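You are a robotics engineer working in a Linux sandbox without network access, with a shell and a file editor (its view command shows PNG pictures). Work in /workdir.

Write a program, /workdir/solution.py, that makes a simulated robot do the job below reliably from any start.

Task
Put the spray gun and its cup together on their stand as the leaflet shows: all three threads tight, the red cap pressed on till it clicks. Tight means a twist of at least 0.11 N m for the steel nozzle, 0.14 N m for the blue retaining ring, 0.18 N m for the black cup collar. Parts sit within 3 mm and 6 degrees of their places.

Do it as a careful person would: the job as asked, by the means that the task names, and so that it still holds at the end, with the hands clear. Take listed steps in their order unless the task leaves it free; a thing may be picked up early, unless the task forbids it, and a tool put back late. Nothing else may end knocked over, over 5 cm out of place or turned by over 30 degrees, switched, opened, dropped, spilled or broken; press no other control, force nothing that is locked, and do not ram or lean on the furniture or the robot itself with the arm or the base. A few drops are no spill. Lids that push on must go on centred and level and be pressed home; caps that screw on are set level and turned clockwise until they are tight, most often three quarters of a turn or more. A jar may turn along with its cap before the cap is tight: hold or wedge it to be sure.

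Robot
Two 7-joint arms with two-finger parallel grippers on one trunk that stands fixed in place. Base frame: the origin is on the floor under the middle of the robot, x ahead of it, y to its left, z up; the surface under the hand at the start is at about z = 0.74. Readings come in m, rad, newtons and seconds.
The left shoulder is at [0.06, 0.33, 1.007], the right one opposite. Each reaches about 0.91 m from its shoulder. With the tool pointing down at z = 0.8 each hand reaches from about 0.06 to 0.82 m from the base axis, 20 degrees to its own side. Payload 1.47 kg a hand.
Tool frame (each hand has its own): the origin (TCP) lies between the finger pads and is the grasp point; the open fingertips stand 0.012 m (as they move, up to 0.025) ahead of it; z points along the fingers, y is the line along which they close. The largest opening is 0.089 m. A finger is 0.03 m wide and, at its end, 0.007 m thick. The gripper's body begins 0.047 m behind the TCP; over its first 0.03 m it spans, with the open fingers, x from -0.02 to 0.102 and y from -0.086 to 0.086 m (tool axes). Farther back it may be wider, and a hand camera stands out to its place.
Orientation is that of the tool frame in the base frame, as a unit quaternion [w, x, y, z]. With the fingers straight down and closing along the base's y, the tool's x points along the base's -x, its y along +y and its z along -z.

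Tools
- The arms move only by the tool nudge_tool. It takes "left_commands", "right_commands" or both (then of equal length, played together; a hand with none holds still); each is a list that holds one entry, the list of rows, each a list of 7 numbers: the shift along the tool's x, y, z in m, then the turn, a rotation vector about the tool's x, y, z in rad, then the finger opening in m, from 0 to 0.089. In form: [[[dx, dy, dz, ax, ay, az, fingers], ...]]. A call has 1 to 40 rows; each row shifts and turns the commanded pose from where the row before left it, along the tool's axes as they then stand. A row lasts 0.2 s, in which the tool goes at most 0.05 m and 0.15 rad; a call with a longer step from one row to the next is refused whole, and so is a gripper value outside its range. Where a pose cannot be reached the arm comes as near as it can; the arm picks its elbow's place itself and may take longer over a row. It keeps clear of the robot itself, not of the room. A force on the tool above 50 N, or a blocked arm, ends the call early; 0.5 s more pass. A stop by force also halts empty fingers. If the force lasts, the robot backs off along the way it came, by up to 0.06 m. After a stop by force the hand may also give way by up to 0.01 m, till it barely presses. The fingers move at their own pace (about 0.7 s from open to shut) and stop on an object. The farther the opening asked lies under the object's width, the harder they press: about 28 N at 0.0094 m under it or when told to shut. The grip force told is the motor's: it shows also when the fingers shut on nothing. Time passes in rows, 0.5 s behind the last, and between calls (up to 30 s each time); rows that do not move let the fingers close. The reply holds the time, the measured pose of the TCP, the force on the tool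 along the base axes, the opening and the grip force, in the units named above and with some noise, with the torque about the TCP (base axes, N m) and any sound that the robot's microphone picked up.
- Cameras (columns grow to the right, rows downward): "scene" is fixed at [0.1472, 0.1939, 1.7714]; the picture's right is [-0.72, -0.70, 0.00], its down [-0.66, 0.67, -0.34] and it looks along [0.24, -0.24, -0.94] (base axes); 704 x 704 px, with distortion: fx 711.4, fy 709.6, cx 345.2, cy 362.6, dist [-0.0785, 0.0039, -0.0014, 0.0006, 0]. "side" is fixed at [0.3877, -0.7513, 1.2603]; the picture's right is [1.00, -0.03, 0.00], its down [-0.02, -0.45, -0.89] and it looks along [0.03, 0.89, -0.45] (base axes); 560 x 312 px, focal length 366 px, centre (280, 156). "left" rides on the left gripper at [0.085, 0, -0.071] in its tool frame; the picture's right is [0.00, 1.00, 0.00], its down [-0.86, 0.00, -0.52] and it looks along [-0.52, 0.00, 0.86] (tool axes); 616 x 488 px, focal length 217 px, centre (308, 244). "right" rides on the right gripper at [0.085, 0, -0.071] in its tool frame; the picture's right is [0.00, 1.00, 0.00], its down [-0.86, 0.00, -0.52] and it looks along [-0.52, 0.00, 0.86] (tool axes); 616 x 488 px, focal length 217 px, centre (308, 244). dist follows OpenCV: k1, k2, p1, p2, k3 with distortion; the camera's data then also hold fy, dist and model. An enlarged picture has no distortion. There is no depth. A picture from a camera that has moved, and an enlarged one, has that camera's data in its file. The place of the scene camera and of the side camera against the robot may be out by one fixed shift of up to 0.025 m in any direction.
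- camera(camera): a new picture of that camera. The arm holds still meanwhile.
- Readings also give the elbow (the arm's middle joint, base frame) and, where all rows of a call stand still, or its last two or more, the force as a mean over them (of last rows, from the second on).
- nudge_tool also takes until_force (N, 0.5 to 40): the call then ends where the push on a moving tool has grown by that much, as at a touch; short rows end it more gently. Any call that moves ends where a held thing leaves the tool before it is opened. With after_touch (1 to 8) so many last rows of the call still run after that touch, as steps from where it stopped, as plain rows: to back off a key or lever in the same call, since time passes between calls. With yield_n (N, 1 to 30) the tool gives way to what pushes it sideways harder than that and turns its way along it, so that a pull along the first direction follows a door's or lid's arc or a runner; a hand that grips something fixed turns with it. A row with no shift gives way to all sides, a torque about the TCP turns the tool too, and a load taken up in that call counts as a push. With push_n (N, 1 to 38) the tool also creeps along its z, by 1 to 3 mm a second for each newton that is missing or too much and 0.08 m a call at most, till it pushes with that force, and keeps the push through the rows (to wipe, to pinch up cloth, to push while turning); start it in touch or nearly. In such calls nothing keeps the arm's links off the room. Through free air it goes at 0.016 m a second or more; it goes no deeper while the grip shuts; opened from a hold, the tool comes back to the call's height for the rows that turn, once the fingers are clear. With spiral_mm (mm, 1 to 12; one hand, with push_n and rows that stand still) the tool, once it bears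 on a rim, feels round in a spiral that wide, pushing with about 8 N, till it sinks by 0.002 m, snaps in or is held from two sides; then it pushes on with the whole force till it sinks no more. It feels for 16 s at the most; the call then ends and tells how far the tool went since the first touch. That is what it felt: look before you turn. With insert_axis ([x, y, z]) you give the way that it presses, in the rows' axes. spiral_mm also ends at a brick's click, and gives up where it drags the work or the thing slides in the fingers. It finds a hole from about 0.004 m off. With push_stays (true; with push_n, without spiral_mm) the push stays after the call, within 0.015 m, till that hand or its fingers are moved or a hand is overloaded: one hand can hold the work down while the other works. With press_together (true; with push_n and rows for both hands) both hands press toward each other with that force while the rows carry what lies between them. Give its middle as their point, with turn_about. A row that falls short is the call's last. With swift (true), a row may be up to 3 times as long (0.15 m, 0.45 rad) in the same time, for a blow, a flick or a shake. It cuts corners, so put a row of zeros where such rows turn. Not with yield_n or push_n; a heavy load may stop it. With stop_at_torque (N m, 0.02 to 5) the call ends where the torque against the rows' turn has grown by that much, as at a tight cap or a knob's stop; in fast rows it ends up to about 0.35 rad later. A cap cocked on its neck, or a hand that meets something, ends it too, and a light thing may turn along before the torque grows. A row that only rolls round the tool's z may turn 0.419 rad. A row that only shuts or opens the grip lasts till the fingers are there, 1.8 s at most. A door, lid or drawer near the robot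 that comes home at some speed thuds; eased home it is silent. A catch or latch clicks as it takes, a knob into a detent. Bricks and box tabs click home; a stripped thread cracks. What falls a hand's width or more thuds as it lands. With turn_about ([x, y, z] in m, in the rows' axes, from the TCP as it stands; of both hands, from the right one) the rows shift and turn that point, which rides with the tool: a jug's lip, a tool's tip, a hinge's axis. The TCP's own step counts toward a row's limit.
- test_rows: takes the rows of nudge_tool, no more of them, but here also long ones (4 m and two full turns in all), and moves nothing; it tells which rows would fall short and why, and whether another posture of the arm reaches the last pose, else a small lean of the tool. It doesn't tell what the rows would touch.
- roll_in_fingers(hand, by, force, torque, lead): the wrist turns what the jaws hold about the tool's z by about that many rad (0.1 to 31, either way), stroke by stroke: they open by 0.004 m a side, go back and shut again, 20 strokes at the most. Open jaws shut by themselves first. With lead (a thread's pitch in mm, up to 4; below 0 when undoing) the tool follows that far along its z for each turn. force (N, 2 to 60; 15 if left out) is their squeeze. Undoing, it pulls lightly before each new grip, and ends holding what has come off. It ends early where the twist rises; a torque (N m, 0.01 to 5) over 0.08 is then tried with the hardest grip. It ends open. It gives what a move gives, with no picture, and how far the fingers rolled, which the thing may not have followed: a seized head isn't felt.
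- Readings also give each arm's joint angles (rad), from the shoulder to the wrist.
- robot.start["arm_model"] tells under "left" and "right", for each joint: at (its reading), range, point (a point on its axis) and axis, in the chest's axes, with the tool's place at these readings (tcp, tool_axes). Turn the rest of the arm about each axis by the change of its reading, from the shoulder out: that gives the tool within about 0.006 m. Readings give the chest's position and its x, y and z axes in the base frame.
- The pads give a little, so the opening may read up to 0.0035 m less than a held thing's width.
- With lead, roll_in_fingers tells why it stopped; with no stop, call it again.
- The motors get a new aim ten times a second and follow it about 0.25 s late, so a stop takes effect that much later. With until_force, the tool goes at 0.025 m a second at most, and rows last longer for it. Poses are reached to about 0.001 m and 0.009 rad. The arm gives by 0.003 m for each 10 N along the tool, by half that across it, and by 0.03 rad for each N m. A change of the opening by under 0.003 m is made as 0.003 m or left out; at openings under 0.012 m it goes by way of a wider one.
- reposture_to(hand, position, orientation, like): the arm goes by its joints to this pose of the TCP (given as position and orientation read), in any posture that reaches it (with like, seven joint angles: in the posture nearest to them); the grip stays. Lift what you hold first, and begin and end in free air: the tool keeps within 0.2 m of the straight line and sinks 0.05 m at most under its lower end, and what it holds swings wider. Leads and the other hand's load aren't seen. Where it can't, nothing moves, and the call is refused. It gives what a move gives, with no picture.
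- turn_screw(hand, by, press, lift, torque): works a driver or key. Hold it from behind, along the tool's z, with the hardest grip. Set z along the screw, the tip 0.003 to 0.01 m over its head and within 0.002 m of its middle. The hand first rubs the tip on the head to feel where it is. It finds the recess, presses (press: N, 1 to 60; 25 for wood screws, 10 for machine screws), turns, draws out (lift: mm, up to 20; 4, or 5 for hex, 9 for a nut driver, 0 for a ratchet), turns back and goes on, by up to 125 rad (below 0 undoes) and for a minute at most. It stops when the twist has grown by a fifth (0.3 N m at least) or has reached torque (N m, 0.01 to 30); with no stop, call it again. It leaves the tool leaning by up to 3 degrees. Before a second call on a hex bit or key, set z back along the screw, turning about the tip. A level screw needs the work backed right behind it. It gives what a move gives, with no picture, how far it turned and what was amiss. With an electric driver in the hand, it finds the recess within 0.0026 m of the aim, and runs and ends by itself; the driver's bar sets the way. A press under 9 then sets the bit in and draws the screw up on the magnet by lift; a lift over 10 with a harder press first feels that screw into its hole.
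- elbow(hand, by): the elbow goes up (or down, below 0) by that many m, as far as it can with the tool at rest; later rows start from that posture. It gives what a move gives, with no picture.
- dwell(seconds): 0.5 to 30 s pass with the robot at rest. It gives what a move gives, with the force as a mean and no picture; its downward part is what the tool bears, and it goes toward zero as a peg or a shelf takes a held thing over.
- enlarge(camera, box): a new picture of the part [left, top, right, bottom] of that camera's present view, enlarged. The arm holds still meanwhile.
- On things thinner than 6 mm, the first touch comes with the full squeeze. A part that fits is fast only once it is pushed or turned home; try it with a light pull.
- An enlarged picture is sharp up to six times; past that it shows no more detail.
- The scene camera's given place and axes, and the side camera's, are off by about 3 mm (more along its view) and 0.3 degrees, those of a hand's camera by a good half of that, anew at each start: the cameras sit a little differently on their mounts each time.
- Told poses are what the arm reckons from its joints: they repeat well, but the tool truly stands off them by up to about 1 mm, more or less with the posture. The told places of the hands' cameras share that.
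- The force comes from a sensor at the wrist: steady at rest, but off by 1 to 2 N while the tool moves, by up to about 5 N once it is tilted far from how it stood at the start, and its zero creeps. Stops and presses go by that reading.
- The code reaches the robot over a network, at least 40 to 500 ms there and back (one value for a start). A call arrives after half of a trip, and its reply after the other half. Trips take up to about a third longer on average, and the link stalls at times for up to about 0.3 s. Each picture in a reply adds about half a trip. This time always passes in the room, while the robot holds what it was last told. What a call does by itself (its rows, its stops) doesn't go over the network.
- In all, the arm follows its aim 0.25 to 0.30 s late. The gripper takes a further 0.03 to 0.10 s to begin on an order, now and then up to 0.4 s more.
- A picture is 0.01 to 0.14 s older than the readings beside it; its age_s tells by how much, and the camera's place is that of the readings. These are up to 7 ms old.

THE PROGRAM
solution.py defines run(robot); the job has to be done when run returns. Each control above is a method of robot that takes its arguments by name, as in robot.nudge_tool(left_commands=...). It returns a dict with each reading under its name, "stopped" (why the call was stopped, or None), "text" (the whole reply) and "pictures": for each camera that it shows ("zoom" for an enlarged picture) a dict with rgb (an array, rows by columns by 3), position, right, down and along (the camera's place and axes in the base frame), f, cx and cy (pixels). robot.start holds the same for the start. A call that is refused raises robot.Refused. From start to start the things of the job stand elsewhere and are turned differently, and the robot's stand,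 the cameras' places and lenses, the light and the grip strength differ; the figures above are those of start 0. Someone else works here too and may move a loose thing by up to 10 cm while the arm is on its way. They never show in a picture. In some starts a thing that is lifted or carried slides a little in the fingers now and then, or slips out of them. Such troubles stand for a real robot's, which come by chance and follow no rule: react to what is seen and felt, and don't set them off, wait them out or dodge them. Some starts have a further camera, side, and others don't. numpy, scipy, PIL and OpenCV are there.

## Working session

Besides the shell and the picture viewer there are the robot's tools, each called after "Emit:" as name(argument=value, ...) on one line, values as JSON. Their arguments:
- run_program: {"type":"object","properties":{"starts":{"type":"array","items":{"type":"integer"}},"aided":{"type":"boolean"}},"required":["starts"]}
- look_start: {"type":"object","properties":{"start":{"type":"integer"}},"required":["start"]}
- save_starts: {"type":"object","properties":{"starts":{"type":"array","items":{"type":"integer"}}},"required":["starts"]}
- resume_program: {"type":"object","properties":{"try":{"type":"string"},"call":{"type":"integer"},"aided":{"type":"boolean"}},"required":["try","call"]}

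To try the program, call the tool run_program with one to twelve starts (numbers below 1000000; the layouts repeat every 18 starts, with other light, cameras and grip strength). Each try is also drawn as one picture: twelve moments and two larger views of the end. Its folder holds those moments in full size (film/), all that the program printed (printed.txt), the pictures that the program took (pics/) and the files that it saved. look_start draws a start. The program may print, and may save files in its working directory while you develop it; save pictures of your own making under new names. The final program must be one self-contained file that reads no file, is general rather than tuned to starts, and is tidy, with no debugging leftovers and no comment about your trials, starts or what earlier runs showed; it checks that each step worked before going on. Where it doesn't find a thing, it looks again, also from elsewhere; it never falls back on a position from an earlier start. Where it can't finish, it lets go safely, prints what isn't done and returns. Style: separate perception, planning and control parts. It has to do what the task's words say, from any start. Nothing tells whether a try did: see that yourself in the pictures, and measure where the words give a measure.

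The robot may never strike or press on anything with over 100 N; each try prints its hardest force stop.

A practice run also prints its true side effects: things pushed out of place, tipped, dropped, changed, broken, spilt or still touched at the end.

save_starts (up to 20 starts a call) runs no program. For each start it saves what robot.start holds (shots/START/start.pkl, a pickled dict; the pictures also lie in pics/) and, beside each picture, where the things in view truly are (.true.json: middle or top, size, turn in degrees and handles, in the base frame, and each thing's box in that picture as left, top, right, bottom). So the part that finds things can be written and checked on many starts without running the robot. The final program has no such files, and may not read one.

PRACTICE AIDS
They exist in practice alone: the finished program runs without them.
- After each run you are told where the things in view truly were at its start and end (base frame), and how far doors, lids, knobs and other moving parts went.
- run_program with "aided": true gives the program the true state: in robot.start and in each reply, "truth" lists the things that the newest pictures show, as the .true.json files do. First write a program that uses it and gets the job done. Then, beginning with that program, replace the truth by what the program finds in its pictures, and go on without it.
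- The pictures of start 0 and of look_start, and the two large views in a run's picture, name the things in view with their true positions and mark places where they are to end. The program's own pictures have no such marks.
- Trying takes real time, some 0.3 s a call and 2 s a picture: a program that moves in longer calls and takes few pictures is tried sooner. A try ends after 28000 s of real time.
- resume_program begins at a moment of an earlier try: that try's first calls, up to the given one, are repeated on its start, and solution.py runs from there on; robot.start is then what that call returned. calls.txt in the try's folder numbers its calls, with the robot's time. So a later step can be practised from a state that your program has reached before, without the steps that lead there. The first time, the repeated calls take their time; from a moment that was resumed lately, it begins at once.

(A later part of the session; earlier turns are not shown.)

```bash
cd /workdir && cat src/a_geometry.py src/b_parts.py src/c_fitting.py
```

```text
"""Assemble the spray gun and its cup on their stand, in the leaflet's order."""

from dataclasses import dataclass
from itertools import cycle

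import cv2
import numpy as np
from scipy.optimize import least_squares
from scipy.spatial import cKDTree
from scipy.spatial.transform import Rotation

# =============================================================================
# Geometry
# =============================================================================

MM = 0.001
GOLDEN_ANGLE = np.pi * (3 - np.sqrt(5))
UP = np.array([0.0, 0.0, 1.0])
TOOL_DOWN = np.diag([-1.0, 1.0, -1.0])


def turn(vector):
    """Rotation matrix of a rotation vector."""
    return Rotation.from_rotvec(vector).as_matrix()


def turn_vector(matrix):
    return Rotation.from_matrix(matrix).as_rotvec()


def norm(vectors):
    return np.linalg.norm(vectors, axis=-1)


def unit(vectors):
    return vectors / np.maximum(norm(vectors), 1e-12)[..., None]


def heading(angle):
    return np.array([np.cos(angle), np.sin(angle), 0.0])


def wrap(angle, period=2 * np.pi):
    return (angle + period / 2) % period - period / 2


class Pose:
    """A frame: its origin and its axes (as columns) in a parent frame."""

    def __init__(self, origin, axes=None):
        self.origin = np.array(origin, float)
        self.axes = np.eye(3) if axes is None else np.array(axes, float)

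    def outward(self, points):
        return np.asarray(points) @ self.axes.T + self.origin

    def inward(self, points):
        return (np.asarray(points) - self.origin) @ self.axes

    def __mul__(self, other):
        return Pose(self.outward(other.origin), self.axes @ other.axes)

    def inverse(self):
        return Pose(-self.origin @ self.axes, self.axes.T)

    def shifted(self, shift):
        return Pose(self.origin + shift, self.axes)

    def at_height(self, z):
        return Pose([self.origin[0], self.origin[1], z], self.axes)

    @property
    def tilt(self):
        """Angle between the frame's z axis and the vertical line."""
        return float(np.arccos(min(1.0, abs(self.axes[2, 2]))))


class Shape:
    """A solid of revolution, given by its closed (radius, height) outline in mm."""

    CELL = 0.1 * MM

    def __init__(self, outline):
        self.outline = np.array(outline, float) * MM
        self.radius, self.height = self.outline.max(axis=0)
        self.low = self.outline[:, 1].min()
        cells = np.round((self.outline - [0, self.low]) / self.CELL).astype(np.int32)
        section = np.zeros((cells[:, 1].max() + 3, cells[:, 0].max() + 3), np.uint8)
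        cv2.fillPoly(section, [cells], 1)
        self.section = cv2.erode(section, np.ones((3, 3), np.uint8)).astype(bool)

    def inner_points(self, count):
        """Points that are spread evenly through the solid."""
        rows, columns = np.nonzero(self.section)
        volume = np.cumsum(columns + 0.5)
        chosen = np.searchsorted(volume, (np.arange(count) + 0.5) / count * volume[-1])
        radii, angles = columns[chosen] * self.CELL, np.arange(count) * GOLDEN_ANGLE
        return np.stack([radii * np.cos(angles), radii * np.sin(angles), rows[chosen] * self.CELL + self.low], 1)

    def skin(self, count):
        """Points that are spread evenly over the surface."""
        profile = np.linspace(self.outline, np.roll(self.outline, -1, axis=0), 200, axis=1)
        area = np.cumsum(profile[..., 0] * norm(profile[:, -1:] - profile[:, :1]))
        radii, heights = profile.reshape(-1, 2)[np.searchsorted(area, (np.arange(count) + 0.5) / count * area[-1])].T
        angles = np.arange(count) * GOLDEN_ANGLE
        return np.stack([radii * np.cos(angles), radii * np.sin(angles), heights], 1)

    def rims(self, spacing=3 * MM):
        """Points on the circles that the outline's corners sweep."""
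        return np.array([r * heading(angle) + z * UP for r, z in self.outline
                         for angle in np.linspace(0, 2 * np.pi, int(2 * np.pi * r / spacing) + 2)])

    def hides(self, points, eye):
        """Which points does the solid hide from the eye? All in the solid's frame."""
        steps = np.arange(0.4 * MM, 2 * self.radius + self.height - self.low, 0.5 * MM)
        along = points[:, None] + unit(eye - points)[:, None] * steps[:, None]
        rows = np.round((along[..., 2] - self.low) / self.CELL).astype(int)
        columns = np.round(norm(along[..., :2]) / self.CELL).astype(int)
        last_row, last_column = np.array(self.section.shape) - 1
        inside = self.section[np.clip(rows, 0, last_row), np.minimum(columns, last_column)]
        return (inside & (rows > 0)).any(axis=1)

    def edges(self, eye, spacing=MM):
        """Points and directions of the creases and contours that the eye can see."""
        points, directions = [], []
        bearing, distance = np.arctan2(eye[1], eye[0]), max(norm(eye[:2]), 1e-6)
        for (r, z), (next_r, next_z) in zip(self.outline, np.roll(self.outline, -1, axis=0)):
            if r > 0:
                angles = np.linspace(0, 2 * np.pi, max(16, int(2 * np.pi * r / spacing)), endpoint=False)
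                c, s = np.cos(angles), np.sin(angles)
                points.append(np.stack([r * c, r * s, np.full_like(c, z)], 1))
                directions.append(np.stack([-s, c, 0 * c], 1))
            if next_z - z > 2 * MM and r > 0:
                cosine = (r + (next_r - r) / (next_z - z) * (eye[2] - z)) / distance
                for angle in bearing + np.arccos(cosine) * np.array([-1, 1]) if abs(cosine) < 1 else []:
                    start, end = r * heading(angle) + z * UP, next_r * heading(angle) + next_z * UP
                    shares = np.linspace(0, 1, max(3, int(norm(end - start) / spacing) + 2))[1:-1, None]
                    points.append(start + shares * (end - start))
                    directions.append(np.tile(unit(end - start), (len(shares), 1)))
        points, directions = np.concatenate(points), np.concatenate(directions)
        seen = ~self.hides(points, eye)
        return points[seen], directions[seen]


def grid_over(area, step, z):
    """Level grid of points between a low and a high corner."""
    xs, ys = (np.linspace(low, high, round((high - low) / step) + 1) for low, high in np.transpose(area)[:2])
    return np.stack(np.meshgrid(xs, ys, [z], indexing="ij"), -1)[:, :, 0]


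def box_points(box):
    """Points all over the top of a box and at its lower corners."""
    top = grid_over(box, 4 * MM, box[1][2])
    return np.concatenate([top.reshape(-1, 3), top[[0, 0, -1, -1], [0, -1, 0, -1]] - UP * (box[1][2] - box[0][2])])


def fingertip_lead(opening):
    """How far the fingertips stand ahead of the TCP; the fingers swing on a linkage."""
    return np.sqrt(0.055 ** 2 - (opening / 2 - 0.0089) ** 2) - 0.030


def hand_boxes(opening):
    """The hand as boxes (low corner, high corner) in the tool frame: fingertips first, the camera last."""
    tip, pad = fingertip_lead(opening), opening / 2
    finger = [((-0.015, pad, tip - 0.011), (0.015, pad + 0.007, tip)),
              ((-0.015, pad, tip - 0.040), (0.015, pad + 0.0135, tip - 0.010)),
              ((-0.015, pad, tip - 0.056), (0.015, pad + 0.022, tip - 0.040)),
              ((-0.009, pad, tip - 0.095), (0.009, pad + 0.036, tip - 0.052)),
              ((-0.009, pad, tip - 0.095), (0.009, pad + 0.050, tip - 0.060))]
    fingers = [box for low, high in finger
               for box in ((low, high), ((low[0], -high[1], low[2]), (high[0], -low[1], high[2])))]
    body = [((-0.030, -0.055, -0.100), (0.030, 0.055, -0.048)),
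            ((-0.038, -0.052, -0.160), (0.038, 0.052, -0.100)),
            ((-0.050, -0.055, -0.230), (0.050, 0.055, -0.160)),
            ((-0.059, -0.020, -0.122), (-0.030, 0.020, -0.081)),
            ((0.030, -0.010, -0.130), (0.080, 0.010, -0.090)),
            ((0.068, -0.021, -0.102), (0.110, 0.021, -0.062))]
    return np.array(fingers + body)


def boxes_hide(boxes, points, eye):
    """Which points do the boxes hide from the eye? All in the boxes' frame."""
    way = (points - eye)[:, None]
    way = np.where(np.abs(way) < 1e-9, 1e-9, way)
    first, second = (boxes[:, 0] - eye) / way, (boxes[:, 1] - eye) / way
    enter, leave = np.minimum(first, second).max(-1), np.maximum(first, second).min(-1)
    return ((enter < leave) & (enter < 1) & (leave > 0)).any(axis=1)


# =============================================================================
# The things of the job
# =============================================================================

BENCH = 0.740
PLATE = BENCH + 0.008
NECK = BENCH + 0.144
SEAT_FROM_GUN = 0.1045
PITCH = 0.0015
THREAD_TURN = 3 * 2 * np.pi


@dataclass(frozen=True, eq=False)
class Part:
    """A loose part. Lengths are in m; the colour is (brightness, red - green, green - blue) against wood."""

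    name: str
    shape: Shape
    colour: tuple
    clarity: float          # share of its outline's edges that a picture usually shows
    width: float            # between the jaws
    tips: float             # height of the fingertips over its foot while it is held
    home: str               # "gun" or "seat"
    rest: float             # height of its foot over that of its home once it is fitted
    entry: float            # height of its foot over that of its home as it starts to go on
    perch: float = 0.0      # height of its foot over the bench where it is kept
    twist: float = 0.0      # torque that makes its thread tight
    room: float = -1.0      # height over its home down to which the fingertips have room; it slides on by itself
    ledge: float = 0.0      # height of a rim of its own that lies under the fingertips

    @property
    def middle(self):
        return UP * self.shape.height / 2

    @property
    def size(self):
        """Radius of the ball round its middle that holds it."""
        return float(np.hypot(self.shape.radius, self.shape.height / 2))

    def fits_between(self, opening):
        return -0.0035 < opening - self.width < 0.003


GUN_HEAD = Shape([(0, -30), (16.5, -30), (16.5, -18), (7.5, -18), (7.5, -1.2), (6.5, 0), (5.7, 0),
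                  (4.9, -1.2), (4.9, -28), (0, -28)])
CUP_SEAT = Shape([(26.3, 0), (30.9, 0), (30.9, 12.8), (29.9, 13.8), (27.9, 13.8), (26.3, 12.3)])

HORN_TOP = np.array([(7.1, -3.3, 36.7), (11.6, -3.3, 36.7), (11.6, 3.3, 36.7), (7.1, 3.3, 36.7)]) * MM

# The parts block round the needle's axis, with x towards the gasket: its upper deck, lower deck and rails.
BLOCK_BOXES = np.array([[(-0.070, -0.020, BENCH), (0.020, 0.020, BENCH + 0.016)],
                        [(0.020, -0.020, BENCH), (0.080, 0.020, BENCH + 0.008)],
                        [(0.047, -0.020, BENCH), (0.063, 0.020, BENCH + 0.016)]])

# In the stand's frame, which has the gun on its z axis and x towards the seat; boxes by low and high corner.
STAND_MIDDLE, STAND_HALF_SIZE = 0.011, np.array([0.139, 0.042])
BENCH_TOP = np.array([(-0.318, -0.330), (0.450, 0.226)])
STAND_BOXES = np.array([[(-0.128, -0.042, BENCH), (0.150, 0.042, PLATE)],
                        [(-0.150, -0.010, 0.775), (-0.110, 0.010, 0.815)],
                        [(-0.115, -0.016, PLATE), (-0.075, 0.016, 0.832)],
                        [(-0.080, -0.012, 0.790), (-0.015, 0.012, 0.845)],
                        [(0.015, -0.011, 0.790), (0.042, 0.011, 0.847)],
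                        [(-0.019, -0.019, PLATE), (0.019, 0.019, 0.800)],
                        [(-0.014, -0.014, 0.800), (0.014, 0.014, 0.855)],
                        [(-0.010, 0.010, 0.780), (0.010, 0.030, 0.800)]])

SPRING = Part("needle spring", Shape([(3.2, 0), (4.5, 0), (4.5, 24), (3.2, 24)]),
              (-0.27, -0.07, -0.12), 0.6, 0.009, 0.010, "gun", -0.070, 0.0, room=0.0015)
NEEDLE = Part("paint needle", Shape([(0, 0), (4.5, 0), (4.5, 33), (2, 35), (2, 54), (0.7, 59), (0, 59)]),
              (-0.72, 0.22, 0.64), 0.6, 0.009, 0.015, "gun", -0.046, 0.0, perch=0.006, room=0.0015)
GASKET = Part("white gasket", Shape([(7.9, 0.6), (15, 0.6), (15, 2.4), (7.9, 2.4)]),
              (0.42, -0.13, -0.20), 0.95, 0.030, -0.004, "gun", -0.018, 0.0, perch=0.016, room=-0.0175)
BAFFLE = Part("black baffle ring", Shape([(7.9, 0.7), (15, 0.7), (15, 8.3), (14.3, 9), (7.9, 9)]),
              (-0.63, -0.09, -0.17), 0.87, 0.030, 0.002, "gun", -0.015, 0.0)
NOZZLE = Part("steel nozzle", Shape([(0, 0), (10.5, 0), (10.5, 11), (6, 15), (5.2, 21), (1.2, 24), (0, 24)]),
              (-0.25, -0.08, -0.14), 0.72, 0.021, 0.003, "gun", -0.006, -0.0015, twist=0.11)
AIR_CAP = Part("brass air cap", Shape([(0, 0), (15.4, 0), (15.4, 4), (13.5, 4), (13.5, 24), (11, 28),
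                                       (1.8, 28), (1.8, 22), (0, 22)]),
               (-0.38, 0.12, 0.75), 0.75, 0.027, 0.007, "gun", -0.006, 0.005, ledge=0.0045)
RING = Part("blue retaining ring", Shape([(17.1, 0), (20.5, 0), (21.2, 1), (21.2, 23.9), (19.8, 25.5),
                                          (13.9, 25.5), (13.9, 21.7), (17.1, 21.7)]),
            (-0.65, -0.58, -0.62), 0.8, 0.043, 0.005, "gun", -0.024, -0.0195, twist=0.14)
CUP = Part("grey outer cup", Shape([(0, 0), (24, 0), (25.8, 1.7), (25.8, 63.2), (23.6, 63.2), (22.6, 62.2),
                                    (22.6, 4.3), (0, 4.3)]),
           (-0.42, -0.12, -0.17), 0.75, 0.051, 0.040, "seat", 0.0, 0.014)
LINER = Part("white cup liner", Shape([(0, 0), (20, 0), (22.1, 2.8), (22.1, 56), (25.2, 56), (25.2, 57.8),
                                       (20.4, 57.8), (19.6, 56.8), (19.6, 3.4), (0, 3.4)]),
             (0.03, -0.09, -0.14), 0.82, 0.049, 0.044, "seat", 0.008, 0.064, room=0.066)
STRAINER = Part("green strainer", Shape([(0, 0), (19.2, 0), (19.2, 6), (25.4, 6), (25.4, 8), (18, 8), (18, 12),
                                         (17, 13), (16, 13), (16, 7), (6, 7), (6, 21), (5, 22), (0, 22)]),
                (-0.35, -0.44, 0.06), 0.75, 0.012, 0.014, "seat", 0.060, 0.066, ledge=0.013)
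LID = Part("yellow cup lid", Shape([(0, 0), (25.4, 0), (25.4, 3), (21.4, 3), (21.4, 18), (8, 24), (8, 36),
                                    (4.3, 36), (4.3, 20), (0, 20)]),
           (-0.18, 0.05, 0.70), 0.85, 0.043, 0.0055, "seat", 0.068, 0.073, ledge=0.004)
COLLAR = Part("black cup collar", Shape([(25.9, 0), (29, 0), (29.8, 1), (29.8, 14.7), (28.8, 15.7), (22, 15.7),
                                         (22, 12.1), (25.9, 12.1)]),
              (-0.85, -0.08, -0.15), 0.87, 0.060, 0.003, "seat", 0.0577, 0.0622, twist=0.18)
RED_CAP = Part("red spout cap", Shape([(0, 0), (10.9, 0), (10.9, 14.5), (9.5, 16.5), (0, 16.5)]),
               (-0.44, 0.70, -0.13), 0.82, 0.022, 0.003, "seat", 0.0968, 0.104)

LEAFLET_ORDER = (SPRING, NEEDLE, GASKET, BAFFLE, NOZZLE, AIR_CAP, RING, CUP, LINER, STRAINER, LID, COLLAR, RED_CAP)


# =============================================================================
# Perception: fitting shapes to pictures
# =============================================================================

def sample(image, pixels):
    """Values of an image at (column, row) places; the border is repeated."""
    flat = (pixels.reshape(-1, 2) - 0.5).astype(np.float32)
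    grid = np.resize(flat, (-(-len(flat) // 1024), 1024, 2))
    values = cv2.remap(image, grid, None, cv2.INTER_LINEAR, borderMode=cv2.BORDER_REPLICATE)
    return values.reshape(-1, *image.shape[2:])[:len(flat)].reshape(pixels.shape[:-1] + image.shape[2:])


def camera_axes(picture):
    return Rotation.from_matrix(np.stack([picture["right"], picture["down"], picture["along"]], 1)).as_matrix()


class View:
    """A picture of a hand's camera, with the pose of that hand and its opening."""

    def __init__(self, picture, tool, opening, mount_error):
        self.picture, self.rgb = picture, picture["rgb"]
        self.focal = picture["f"]
        self.centre = np.array([picture["cx"], picture["cy"]])
        self.size = np.array(self.rgb.shape[1::-1])
        self.told = Pose(picture["position"], camera_axes(picture))
        self.tool, self.opening = tool, opening
        self.camera = self.corrected(mount_error)
        self._tensors = {}

    def corrected(self, mount_error):
        """The camera's pose, given its shift and turn on the mount in its own axes."""
        return self.told * Pose(mount_error[:3], turn(mount_error[3:]))

    def project(self, points, camera=None):
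        local = (camera or self.camera).inward(points)
        return self.centre + self.focal * local[..., :2] / np.maximum(local[..., 2:], 1e-3)

    def pixels_per_metre(self, point):
        return self.focal / max(self.camera.inward(point)[2], 1e-3)

    def shows(self, points, margin=0.5 * MM):
        """Which points lie inside the picture and are not hidden by the hand itself?"""
        pixels = self.project(points)
        inside = ((pixels > 3) & (pixels < self.size - 3)).all(axis=-1)
        boxes = hand_boxes(self.opening)[:-2] + np.array([-margin, margin])[:, None]
        return inside & ~boxes_hide(boxes, self.tool.inward(points), self.tool.inward(self.camera.origin))

    def outlines(self, bodies, margin=3):
        """Mask of the picture's pixels that are covered by convex bodies, each given by its points."""
        mask = np.zeros(self.rgb.shape[:2], np.uint8)
        for body in bodies:
            cv2.fillConvexPoly(mask, cv2.convexHull(np.round(self.project(body)).astype(np.int32)), 1)
        return cv2.dilate(mask, np.ones((2 * margin + 1,) * 2, np.uint8)).astype(np.float32)

    def contrast(self, pixels, normals, blur):
        """Squared colour gradient across and along an edge, in units of the picture's grain."""
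        blur = round(blur * 4) / 4
        if blur not in self._tensors:
            image = cv2.GaussianBlur(np.log(self.rgb.astype(np.float32) + 25), (0, 0), blur)
            dx, dy = (cv2.Sobel(image, cv2.CV_32F, *order, scale=blur / 8) for order in ((1, 0), (0, 1)))
            tensor = np.stack([(dx * dx).sum(2), (dx * dy).sum(2), (dy * dy).sum(2)], 2)
            self._tensors[blur] = tensor / (3 * np.median(tensor[..., 0] + tensor[..., 2]) + 0.025 ** 2)
        xx, xy, yy = np.moveaxis(sample(self._tensors[blur], pixels), -1, 0)
        across = np.maximum(xx * normals[..., 0] ** 2 + 2 * xy * normals[..., 0] * normals[..., 1]
                            + yy * normals[..., 1] ** 2, 0)
        return across, xx + yy - across

    def edge_score(self, pixels, normals, blur):
        """Near 1 on a clear edge with this normal, near -1 on one that crosses it."""
        across, along = self.contrast(pixels, normals, blur)
        return (across - along) / (across + along + 2 * np.sqrt(across) + 1)


@dataclass
class Fit:
    pose: Pose
    support: float          # share of the expected edges that the pictures show


def expected_edges(view, shape, pose, others=(), spacing=MM):
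    """Edge points of a posed shape (in its own frame) that a view shows, and their normals in it."""
    points, directions = shape.edges(pose.inward(view.camera.origin), spacing)
    world = pose.outward(points)
    seen = view.shows(world)
    for other, other_pose in others:
        seen &= ~other.hides(other_pose.inward(world), other_pose.inward(view.camera.origin))
    along = unit(view.project(pose.outward(points + 0.1 * MM * directions)) - view.project(world))
    return points[seen], np.stack([-along[seen, 1], along[seen, 0]], 1)


def edge_scores(view, shape, pose, shifts, step, others=()):
    """How well the shape's edges meet edges of the picture, for each shift of its pose."""
    points, normals = expected_edges(view, shape, pose, others, max(2 * step, shape.radius / 8))
    if len(points) < 12:
        return np.zeros(len(shifts))
    blur = np.clip(0.5 * step * view.pixels_per_metre(pose.origin), 1.0, 6.0)
    return view.edge_score(view.project(pose.outward(points) + shifts[:, None]), normals, blur).mean(axis=1)


def search(views, shape, pose, reach, others=(), directions=np.eye(3)[:2]):
    """Shift the pose along two directions, by up to reach, to where the edges fit best."""
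    while True:
        step = max(reach / 12, 0.25 * MM)
        line = np.arange(-np.ceil(reach / step), np.ceil(reach / step) + 1) * step
        shifts = np.stack(np.meshgrid(line, line), -1).reshape(-1, 2) @ directions
        scores = sum(edge_scores(view, shape, pose, shifts, step, others) for view in views)
        pose = pose.shifted(shifts[np.argmax(scores)])
        if step < 0.5 * MM:
            return pose
        reach = 2.5 * step


def snap(view, shape, pose, reach, others=()):
    """Find, for each expected edge point, the picture's edge within reach of it."""
    points, normals = expected_edges(view, shape, pose, others)
    if not len(points):
        return points, normals, normals, np.zeros(0)
    reach = max(reach * view.pixels_per_metre(pose.origin), 1.5)
    offsets = np.linspace(-reach, reach, 25)
    pixels = view.project(pose.outward(points))
    across, along = view.contrast(pixels[:, None] + normals[:, None] * offsets[:, None], normals[:, None], 1.25)
    strength = np.sqrt(across)
    inner = strength[:, 1:-1]
    peaks = (inner > strength[:, :-2]) & (inner >= strength[:, 2:]) & (across > 3 * along)[:, 1:-1]
    trust = peaks * inner ** 2 / (inner ** 2 + 1)
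    best = np.argmax(trust * np.sqrt(inner) * np.exp(-1.5 * (offsets[1:-1] / reach) ** 2), axis=1)
    rows = np.arange(len(points))
    before, at, after = (strength[rows, best + k] for k in range(3))
    fraction = np.clip(0.5 * (before - after) / np.minimum(before - 2 * at + after, -1e-9), -0.5, 0.5)
    found = offsets[best + 1] + fraction * (offsets[1] - offsets[0])
    return points, normals, pixels + normals * found[:, None], trust[rows, best]


def edge_misfit(view, matches, pose, camera=None):
    """Weighted distances (in units of 0.15 mm) between expected and found edges."""
    points, normals, found, trust = matches
    gaps = ((view.project(pose.outward(points), camera) - found) * normals).sum(axis=1)
    return np.sqrt(trust) * gaps / max(0.15 * MM * view.pixels_per_metre(pose.origin), 0.5)


def support(views, shape, pose, others=()):
    trust = np.concatenate([snap(view, shape, pose, 0.4 * MM, others)[3] for view in views])
    return float(trust.mean()) if len(trust) >= 20 else 0.0


def refine(views, shape, start, height_slack=0.0, tilt_slack=0.0, others=()):
    """Least-squares pose of a shape; the slacks tell how far its height and tilt may be off."""
    slack = np.array([0.02, 0.02, height_slack, tilt_slack, tilt_slack])
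    free = slack > 0

    def posed(values):
        change = np.zeros(6)
        change[:5][free] = values * slack[free]
        return Pose(start.origin + change[:3], turn(change[3:]) @ start.axes)

    def misfit(values):
        pose = posed(values)
        return np.concatenate([edge_misfit(v, m, pose) for v, m in zip(views, matches)] + [values] * 4)

    values = np.zeros(free.sum())
    for reach in (1.0 * MM, 0.7 * MM, 0.5 * MM, 0.4 * MM):
        matches = [snap(view, shape, posed(values), reach, others) for view in views]
        values = least_squares(misfit, values, loss="cauchy", x_scale="jac", max_nfev=12).x
    return Fit(posed(values), support(views, shape, posed(values), others))


def locate(views, shape, guess, reach, height_slack=0.0, tilt_slack=0.0, others=()):
    return refine(views, shape, search(views, shape, guess, reach, others), height_slack, tilt_slack, others)


class Marks:
    """The edges that a hand's camera shows on a part just gripped; they tell later how far it has slid."""

    BLUR = 1.5

    def __init__(self, view, shape, pose):
        skin = shape.skin(12000)
        points = pose.outward(skin[~shape.hides(skin, pose.inward(view.camera.origin))])
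        points = points[view.shows(points, margin=-MM)]
        angles = np.radians(np.arange(35, 146, 10))
        normals = np.stack([np.cos(angles), np.sin(angles)], 1)
        scores = view.edge_score(view.project(points)[:, None], normals, self.BLUR)
        best = np.argsort(-scores.max(axis=1))[:len(points) // 10]
        self.points, self.normals = view.tool.inward(points[best]), normals[scores[best].argmax(axis=1)]
        self.score = scores[best].max(axis=1).mean()

    def slide(self, view):
        """How far down the marks have gone, and how well they match there."""
        slides = np.arange(-5, 22, 0.25) * MM
        pixels = view.project(view.tool.outward(self.points) - slides[:, None, None] * UP)
        scores = view.edge_score(pixels, self.normals, self.BLUR).mean(axis=1)
        return slides[np.argmax(scores)], scores.max() / self.score
```

```bash
cd /workdir && cat src/d_survey.py src/e_bench.py src/g_reach.py
```

```text
# =============================================================================
# Perception: finding the things on the bench
# =============================================================================

BENCH_AREA = np.array([[0.24, -0.42], [0.96, 0.54]])
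WOOD = np.array([150.0, 125.0, 95.0])


class Overview(View):
    """Overlapping enlargements from one place, joined and balanced so that the bench has a standard colour."""

    def __init__(self, tiles):
        focal = tiles[0].focal
        corners = np.array([(np.array([0 * t.size, t.size]) - t.centre) * focal / t.focal for t in tiles])
        centre, size = -corners[:, 0].min(axis=0), np.ptp(corners.reshape(-1, 2), axis=0).astype(int)
        canvas = np.full((size[1], size[0], 3), np.nan, np.float32)
        rays = (np.stack(np.meshgrid(*map(np.arange, size)), -1) + 0.5 - centre) / focal
        for tile in tiles:
            pixels = rays * tile.focal + tile.centre
            covered = ((pixels > 0) & (pixels < tile.size)).all(axis=-1)
            colours, before = sample(tile.rgb.astype(np.float32), pixels[covered]), canvas[covered]
            shared = ~np.isnan(before[:, 0])
            if shared.any():
                colours *= np.median((before[shared] + 1) / (colours[shared] + 1), axis=0)
            canvas[covered] = np.where(shared[:, None], before, colours)
        picture = {**tiles[0].picture, "rgb": np.nan_to_num(canvas), "f": focal, "cx": centre[0], "cy": centre[1]}
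        super().__init__(picture, tiles[0].tool, tiles[0].opening, np.zeros(6))
        self.camera = tiles[0].camera
        middle = grid_over(np.array([[0.38, -0.28], [0.68, 0.40]]), 5 * MM, BENCH).reshape(-1, 3)
        self.rgb *= WOOD / np.median(sample(self.rgb, self.project(middle[self.shows(middle)])), axis=0)
        red, green, blue = cv2.split(np.log((cv2.GaussianBlur(self.rgb, (0, 0), 1) + 8) / (WOOD + 8)))
        self.tints = np.stack([(red + green + blue) / 3, red - green, green - blue], -1).astype(np.float32)

    def tints_at(self, points):
        """Colours against wood at points in space; zero where the picture does not show them."""
        flat = points.reshape(-1, 3)
        return (sample(self.tints, self.project(flat)) * self.shows(flat)[:, None]).reshape(points.shape)

    def colour_misfit(self, part, feet):
        """Squared distance, in tolerances, of the colour found from the part's, if it stood at these feet."""
        found = sample(self.tints, self.project(feet[..., None, :] + part.shape.inner_points(24))).mean(axis=-2)
        tolerance = np.array([0.17, 0.025, 0.03]) + np.array([0.15, 0.15, 0.2]) * np.hypot(*part.colour[1:])
        return (((found - part.colour) / tolerance) ** 2).sum(axis=-1)

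    def likely_places(self, part, stand, covered, count=3):
        """Where colour and edges suggest that the part stands, outside the covered pixels; best first."""
        coarse = 3 * MM
        middles = stand.outward(grid_over(BENCH_TOP, coarse, BENCH + part.perch + part.shape.height / 2)).reshape(-1, 3)
        middles = middles[(norm(self.tints_at(middles + [part.shape.radius * 0.6, 0, 0])[:, 1:]) > 0.05)
                          & (sample(covered, self.project(middles)) < 0.5)]
        feet = middles - UP * part.shape.height / 2
        misfits = self.colour_misfit(part, feet)
        feet, misfits = feet[misfits < 9], misfits[misfits < 9]
        fine = grid_over(np.array([[-1, -1], [1, 1]]) * coarse / 4, coarse / 2, 0).reshape(-1, 3)
        cells = np.floor(feet[:, :2] / 0.06) @ [1, 1000]
        places, scores = [np.zeros((0, 3))], [np.zeros(0)]
        for cell in np.unique(cells):
            middle = feet[cells == cell].mean(axis=0)
            places.append((feet[cells == cell][:, None] + fine).reshape(-1, 3))
            scores.append(edge_scores(self, part.shape, Pose(middle), places[-1] - middle, coarse / 2)
                          - np.repeat(misfits[cells == cell], len(fine)) / 60)
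        places, scores, best = np.concatenate(places), np.concatenate(scores), []
        while len(best) < count and len(scores) and scores.max() > 0.05:
            best.append(places[np.argmax(scores)])
            apart = norm(places - best[-1]) > part.shape.radius + 4 * MM
            places, scores = places[apart], scores[apart]
        return best


def find_plate(overviews):
    """The middle and the heading (up to a half turn) of the stand's grey plate."""
    step = 3 * MM
    points = grid_over(BENCH_AREA, step, PLATE)
    grey = np.mean([np.clip(-view.tints_at(points)[..., 2] / 0.1, 0, 1) for view in overviews], axis=0) ** 2
    offsets = grid_over(np.array([[-55, -55], [55, 55]]) * step, step, 0)
    best = (-np.inf,)
    for angle in np.radians(np.arange(0, 180, 3)):
        outside = (np.abs(offsets @ turn(UP * angle))[..., :2] - STAND_HALF_SIZE).max(axis=-1)
        inner, outer = (outside < 0) & (outside > -0.015), (outside > 0) & (outside < 0.012)
        score = cv2.filter2D(grey, -1, inner / inner.sum() - outer / outer.sum())
        best = max(best, (score.max(), angle, np.argmax(score)))
    return points.reshape(-1, 3)[best[2]], best[1]


def find_stand(overviews):
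    """The stand's frame: on the floor under the gun's axis, with x towards the cup's seat."""
    middle, angle = find_plate(overviews)
    fits = []
    for towards_seat in (angle, angle + np.pi):
        guess = Pose(middle - STAND_MIDDLE * heading(towards_seat), turn(UP * towards_seat))
        fits += [locate([view], GUN_HEAD, guess.at_height(NECK), 0.012) for view in overviews]
    best = max(fits, key=lambda fit: fit.support)
    return best.pose.at_height(0) if best.support > 0.5 else None


def calibrate(views, landmarks):
    """A camera's error on its mount and the places of some landmarks, from views all round them.

    The landmarks are (shape, rough place) pairs of known height; each view comes with its landmark's index.
    Returns None unless the views agree.
    """
    rays = []
    for view, index in views:
        shape, place = landmarks[index]
        fit = locate([view], shape, Pose(place), 0.010)
        if fit.support > 0.35:
            rays.append((view, index, unit(view.camera.inward(fit.pose.origin))))

    def places(values):
        return [place + np.append(shift, 0) for (_, place), shift in zip(landmarks, values[6:].reshape(-1, 2))]

    def misfit(values):
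        gaps = [np.cross(ray, view.corrected(values[:6]).inward(places(values)[index])) for view, index, ray in rays]
        return np.concatenate([np.ravel(gaps) / (0.3 * MM), values[:3] / 0.004, values[3:6] / 0.006])

    if min(sum(index == k for _, index, _ in rays) for k in range(len(landmarks))) < 2:
        return None
    result = least_squares(misfit, np.zeros(6 + 2 * len(landmarks)), x_scale=MM, loss="soft_l1")
    agreed = np.median(norm(result.fun[:-6].reshape(-1, 3))) < 2
    return (result.x[:6], places(result.x)) if agreed else None


def sightings(overviews, part, stand, covered):
    """Poses at which the overviews seem to show a part; a support of 1 stands for a usual, clear sight."""
    def rated(view, pose):
        pose = search([view], part.shape, pose, 2 * MM)
        edges = support([view], part.shape, pose) / part.clarity
        return Fit(pose, max(edges - view.colour_misfit(part, pose.origin) / 50, 0))

    fits = []
    for finder in overviews:
        for place in finder.likely_places(part, stand, covered[finder]):
            if any(norm(fit.pose.origin - place) < 4 * MM for fit in fits):
                continue
            first = rated(finder, Pose(place))
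            if first.support < 0.6:
                continue
            ray = first.pose.origin + UP * part.shape.height / 2 - finder.camera.origin
            options = []
            on_plate = (np.abs(stand.inward(place)[:2] - [STAND_MIDDLE, 0]) < STAND_HALF_SIZE + 0.01).all()
            for rise in {0.0, -part.perch, (PLATE - BENCH) * on_plate - part.perch}:
                pose = first.pose.shifted(ray * rise / ray[2])
                second = max([rated(view, pose).support for view in overviews if view is not finder], default=0)
                options.append(Fit(pose, 0.7 * first.support + 0.3 * max(second, 0.4) - 0.04 * (rise != 0)))
            fits.append(max(options, key=lambda fit: fit.support))
    return fits


def find_parts(overviews, parts, stand, bodies):
    """Poses of those parts that the overviews show beside the known bodies; plain ones are sought first."""
    found, bodies = {}, list(bodies)
    for part in sorted(parts, key=lambda part: -np.hypot(*part.colour[1:]) * part.shape.radius):
        covered = {view: view.outlines(bodies, 0) for view in overviews}
        best = max(sightings(overviews, part, stand, covered), key=lambda fit: fit.support, default=None)
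        if best and best.support > 0.7:
            found[part] = best.pose
            bodies.append(best.pose.outward(part.shape.rims()))
    return found


def find_sheets(overviews, bodies):
    """Points on whatever is made of paper or card, taken to lean back like the leaflet."""
    step = 6 * MM
    points = grid_over(BENCH_AREA, step, BENCH)
    paper = np.zeros(points.shape[:2], np.uint8)
    for view in overviews:
        bright, red, yellow = np.moveaxis(view.tints_at(points), -1, 0)
        paper |= (bright > -0.1) & (yellow < -0.06) & (red > -0.2) & (sample(view.outlines(bodies), view.project(points)) == 0)
    _, labels, statistics, _ = cv2.connectedComponentsWithStats(paper)
    sheets = []
    for label in np.flatnonzero(statistics[1:, 2:4].max(axis=1) * step > 0.17) + 1:
        sheet = np.zeros_like(paper)
        cv2.fillConvexPoly(sheet, cv2.convexHull(cv2.findNonZero((labels == label).astype(np.uint8))), 1)
        heights = np.minimum(2 * step * cv2.distanceTransform(sheet, cv2.DIST_L2, 5), 0.26)
        sheets.append((points + UP * heights[..., None])[sheet > 0])
    return sheets


def find_clutter(overviews, stand, bodies):
    """Points on top of the low things that are neither bare bench nor one of the known bodies."""
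    points = stand.outward(grid_over(BENCH_TOP, 3 * MM, BENCH + 0.012))
    bare = strange = np.zeros(points.shape[:2], bool)
    for view in overviews:
        odd = norm(view.tints_at(points)[..., 1:]) > 0.08
        bare = bare | (~odd & view.shows(points.reshape(-1, 3)).reshape(odd.shape))
        strange = strange | (odd & (sample(view.outlines(bodies, 5), view.project(points)) == 0))
    solid = cv2.morphologyEx((strange & ~bare).astype(np.uint8), cv2.MORPH_OPEN, np.ones((4, 4), np.uint8))
    return points[solid > 0] + UP * 0.004


def measure_part(views, part, guess, reach, heights, others):
    """The fit of an upright part in the last of some close views, or None; the parallax picks one of the heights."""
    pose = search(views[-1:], part.shape, guess, reach, others)
    if len(views) > 1:
        ray = pose.origin + part.middle - views[-1].camera.origin
        fits = [refine(views, part.shape, pose.shifted(ray * (z - pose.origin[2]) / ray[2]), others=others) for z in heights]
        pose = max(fits, key=lambda fit: fit.support).pose
    fit = refine(views[-1:], part.shape, pose, others=others)
    return fit if fit.support > 0.5 * part.clarity else None


def height_on_axis(view, part, place, others):
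    """By how much a part on a known axis stands above its place, and the support for that."""
    rises = np.arange(-4, 2000 * (part.entry - part.rest + 0.012)) * MM / 2
    play = grid_over(np.array([[-0.5, -0.5], [0.5, 0.5]]) * MM, 0.5 * MM, 0).reshape(-1, 3)
    best = Fit(place, 0.0)
    for band in np.array_split(rises, len(rises) // 10):
        middle = place.shifted(UP * band.mean())
        shifts = (play + (band - band.mean())[:, None, None] * UP).reshape(-1, 3)
        pose = middle.shifted(shifts[np.argmax(edge_scores(view, part.shape, middle, shifts, 0.4 * MM, others))])
        best = max(best, Fit(pose, support([view], part.shape, pose, others)), key=lambda fit: fit.support)
    return best.pose.origin[2] - place.origin[2], best.support


def horn_heading(views, cap):
    """The direction (up to a half turn) in which the air cap's two horns lie."""
    angles = np.radians(np.arange(180))
    scores = np.zeros(len(angles))
    for view in views:
        blur = np.clip(0.4 * MM * view.pixels_per_metre(cap.origin), 1, 4)
        for index, angle in enumerate(angles):
            corners = np.concatenate([Pose(cap.origin, turn(UP * side)).outward(HORN_TOP) for side in (angle, angle + np.pi)])
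            starts, ends = corners, np.roll(corners.reshape(2, 4, 3), 1, axis=1).reshape(8, 3)
            points = starts + np.linspace(0.1, 0.9, 7)[:, None, None] * (ends - starts)
            along = unit(view.project(ends) - view.project(starts))
            scores[index] += view.edge_score(view.project(points), along[:, ::-1] * [-1, 1], blur).mean()
    return angles[np.argmax(scores)]


# =============================================================================
# What is known of the bench
# =============================================================================

class Bench:
    """Where the stand, the parts and everything else that may be in the way are."""

    def __init__(self, stand):
        self.stand = stand
        self.loose = {}
        self.fitted = []
        self.block = None
        self.sheets, self.clutter = [], np.zeros((0, 3))

    @property
    def stand_heading(self):
        return np.arctan2(*self.stand.axes[1::-1, 0])

    def home(self, name):
        return self.stand.outward([0, 0, NECK] if name == "gun" else [SEAT_FROM_GUN, 0, PLATE])

    def place_of(self, part):
        return Pose(self.home(part.home) + UP * part.rest)

    def is_on_stand(self, part):
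        """Is the part fitted, or does it at least sit over its place?"""
        over = part in self.loose and norm((self.loose[part].origin - self.home(part.home))[:2]) < 0.005
        return over or part in self.fitted

    def solids(self, without=None):
        """The round things, as (shape, pose) pairs."""
        return ([(GUN_HEAD, Pose(self.home("gun"))), (CUP_SEAT, Pose(self.home("seat")))]
                + [(part.shape, self.place_of(part)) for part in self.fitted if part is not without]
                + [(part.shape, pose) for part, pose in self.loose.items() if part is not without])

    def solids_near(self, point, without=None, distance=0.09):
        return [(shape, pose) for shape, pose in self.solids(without) if norm((pose.origin - point)[:2]) < distance]

    def bodies(self, without=None):
        """The stand and the parts as convex bodies, the stand's plate first."""
        return ([self.stand.outward(box_points(box)) for box in STAND_BOXES]
                + [pose.outward(shape.rims()) for shape, pose in self.solids(without)])

    def obstacles(self, without=None):
        """Points on top of all that stands on the bench."""
        low = [self.clutter]
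        if self.block:
            beside = (np.abs(self.block.inward(self.clutter)[:, :2] - [0.005, 0]) > [0.085, 0.03]).any(axis=1)
            low = [self.clutter[beside]] + [self.block.outward(box_points(box)) for box in BLOCK_BOXES]
        return np.concatenate(self.bodies(without) + self.sheets + low)

    def surface_at(self, point):
        """The height of the bench, the stand's plate or the parts block at a point."""
        tops = [high[2] for frame, boxes in ((self.stand, STAND_BOXES[:1]), (self.block, BLOCK_BOXES)) if frame
                for low, high in boxes if ((low < frame.inward(point)) & (frame.inward(point) < high))[:2].all()]
        return max(tops, default=BENCH)

    def top_at(self, home):
        """The height of what has been put together at the gun or in the seat."""
        return max(pose.origin[2] + shape.height for shape, pose in self.solids_near(self.home(home), distance=2 * MM))

    def survey(self, overviews, parts):
        """Find these parts, and all else that stands about, afresh; a hidden part keeps its last place."""
        last_seen = {part: self.loose.pop(part) for part in parts if part in self.loose}
        printed = [sheet * [1, 1, 0] + UP * BENCH for sheet in find_sheets(overviews, self.bodies())]
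        self.loose.update({**last_seen, **find_parts(overviews, parts, self.stand, self.bodies()[1:] + printed)})
        self.sheets = find_sheets(overviews, self.bodies())
        self.clutter = find_clutter(overviews, self.stand, self.bodies())
        if NEEDLE in self.loose and GASKET in self.loose:
            way = self.loose[GASKET].origin - self.loose[NEEDLE].origin
            if abs(norm(way) - 0.056) < 0.006:
                self.block = Pose(self.loose[NEEDLE].origin * [1, 1, 0], turn(UP * np.arctan2(way[1], way[0])))


# =============================================================================
# Planning: what an arm can reach
# =============================================================================

WIDE_OPEN = 0.089


def tool_axes(camera_heading, lean=np.zeros(3)):
    """A hand that points down with its camera towards a heading, then leant by a rotation vector."""
    return turn(lean) @ turn(UP * (camera_heading - np.pi)) @ TOOL_DOWN


def heading_and_lean(axes):
    axis = np.cross(-UP, axes[:, 2])
    lean = unit(axis) * np.arctan2(norm(axis), -axes[2, 2])
    camera_side = turn(-lean) @ axes[:, 0]
    return np.arctan2(camera_side[1], camera_side[0]), lean


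class Reach:
    """An arm's workspace. Its wrist's roll runs from 0 to 2 pi; at both ends the camera faces the shoulder."""

    ROLL_MARGIN = 0.4

    def __init__(self, side, model, chest):
        joints = np.array(model["point"])
        self.side = side
        self.shoulder = joints[0] + chest
        self.span = norm(joints[3] - joints[0]) + norm(joints[4] - joints[3]) - 0.012
        wrist = (np.array(model["tool_axes"]) @ (joints[4] - model["tcp"]))
        self.wrist_back, self.wrist_aside = abs(wrist[2]), norm(wrist[:2])

    def bearing(self, point):
        return np.arctan2(*(point - self.shoulder)[1::-1])

    def spare(self, pose):
        """How much farther the arm could stretch at this pose."""
        way = pose.inward(self.shoulder) + [0, 0, self.wrist_back]
        return self.span - np.hypot(norm(way[:2]) - self.wrist_aside, way[2])

    def drawn_in(self, pose):
        """The pose, drawn level towards the shoulder as far as needed to be in reach."""
        for _ in range(3):
            pose = pose.shifted(heading(self.bearing(pose.origin)) * min(self.spare(pose), 0))
        return pose

    def roll_of(self, pose):
        return (self.bearing(pose.origin) + np.pi - heading_and_lean(pose.axes)[0]) % (2 * np.pi)

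    def roll_towards(self, goal, present):
        """The roll at a goal; just past the nominal end of the range, the wrist stays on its present side."""
        roll = self.roll_of(goal)
        near = present + wrap(roll - present)
        return near if -0.15 < near < 2 * np.pi + 0.15 else roll

    def pose(self, point, roll, lean=np.zeros(3)):
        return Pose(point, tool_axes(self.bearing(np.asarray(point)) + np.pi - roll, lean))

    def between(self, start, start_roll, goal, step):
        """Poses on the straight line from one pose to the next, a row apart."""
        goal_roll = self.roll_towards(goal, start_roll)
        start_lean, goal_lean = heading_and_lean(start.axes)[1], heading_and_lean(goal.axes)[1]
        swing = self.bearing(goal.origin) - self.bearing(start.origin) - (goal_roll - start_roll)
        count = int(max(norm(goal.origin - start.origin) / step,
                        (abs(swing) + norm(goal_lean - start_lean)) / 0.12)) + 1
        first = heading_and_lean(start.axes)[0]
        return [Pose(start.origin + share * (goal.origin - start.origin),
                     tool_axes(first + share * swing, start_lean + share * (goal_lean - start_lean)))
                for share in np.arange(1, count + 1) / count]
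```

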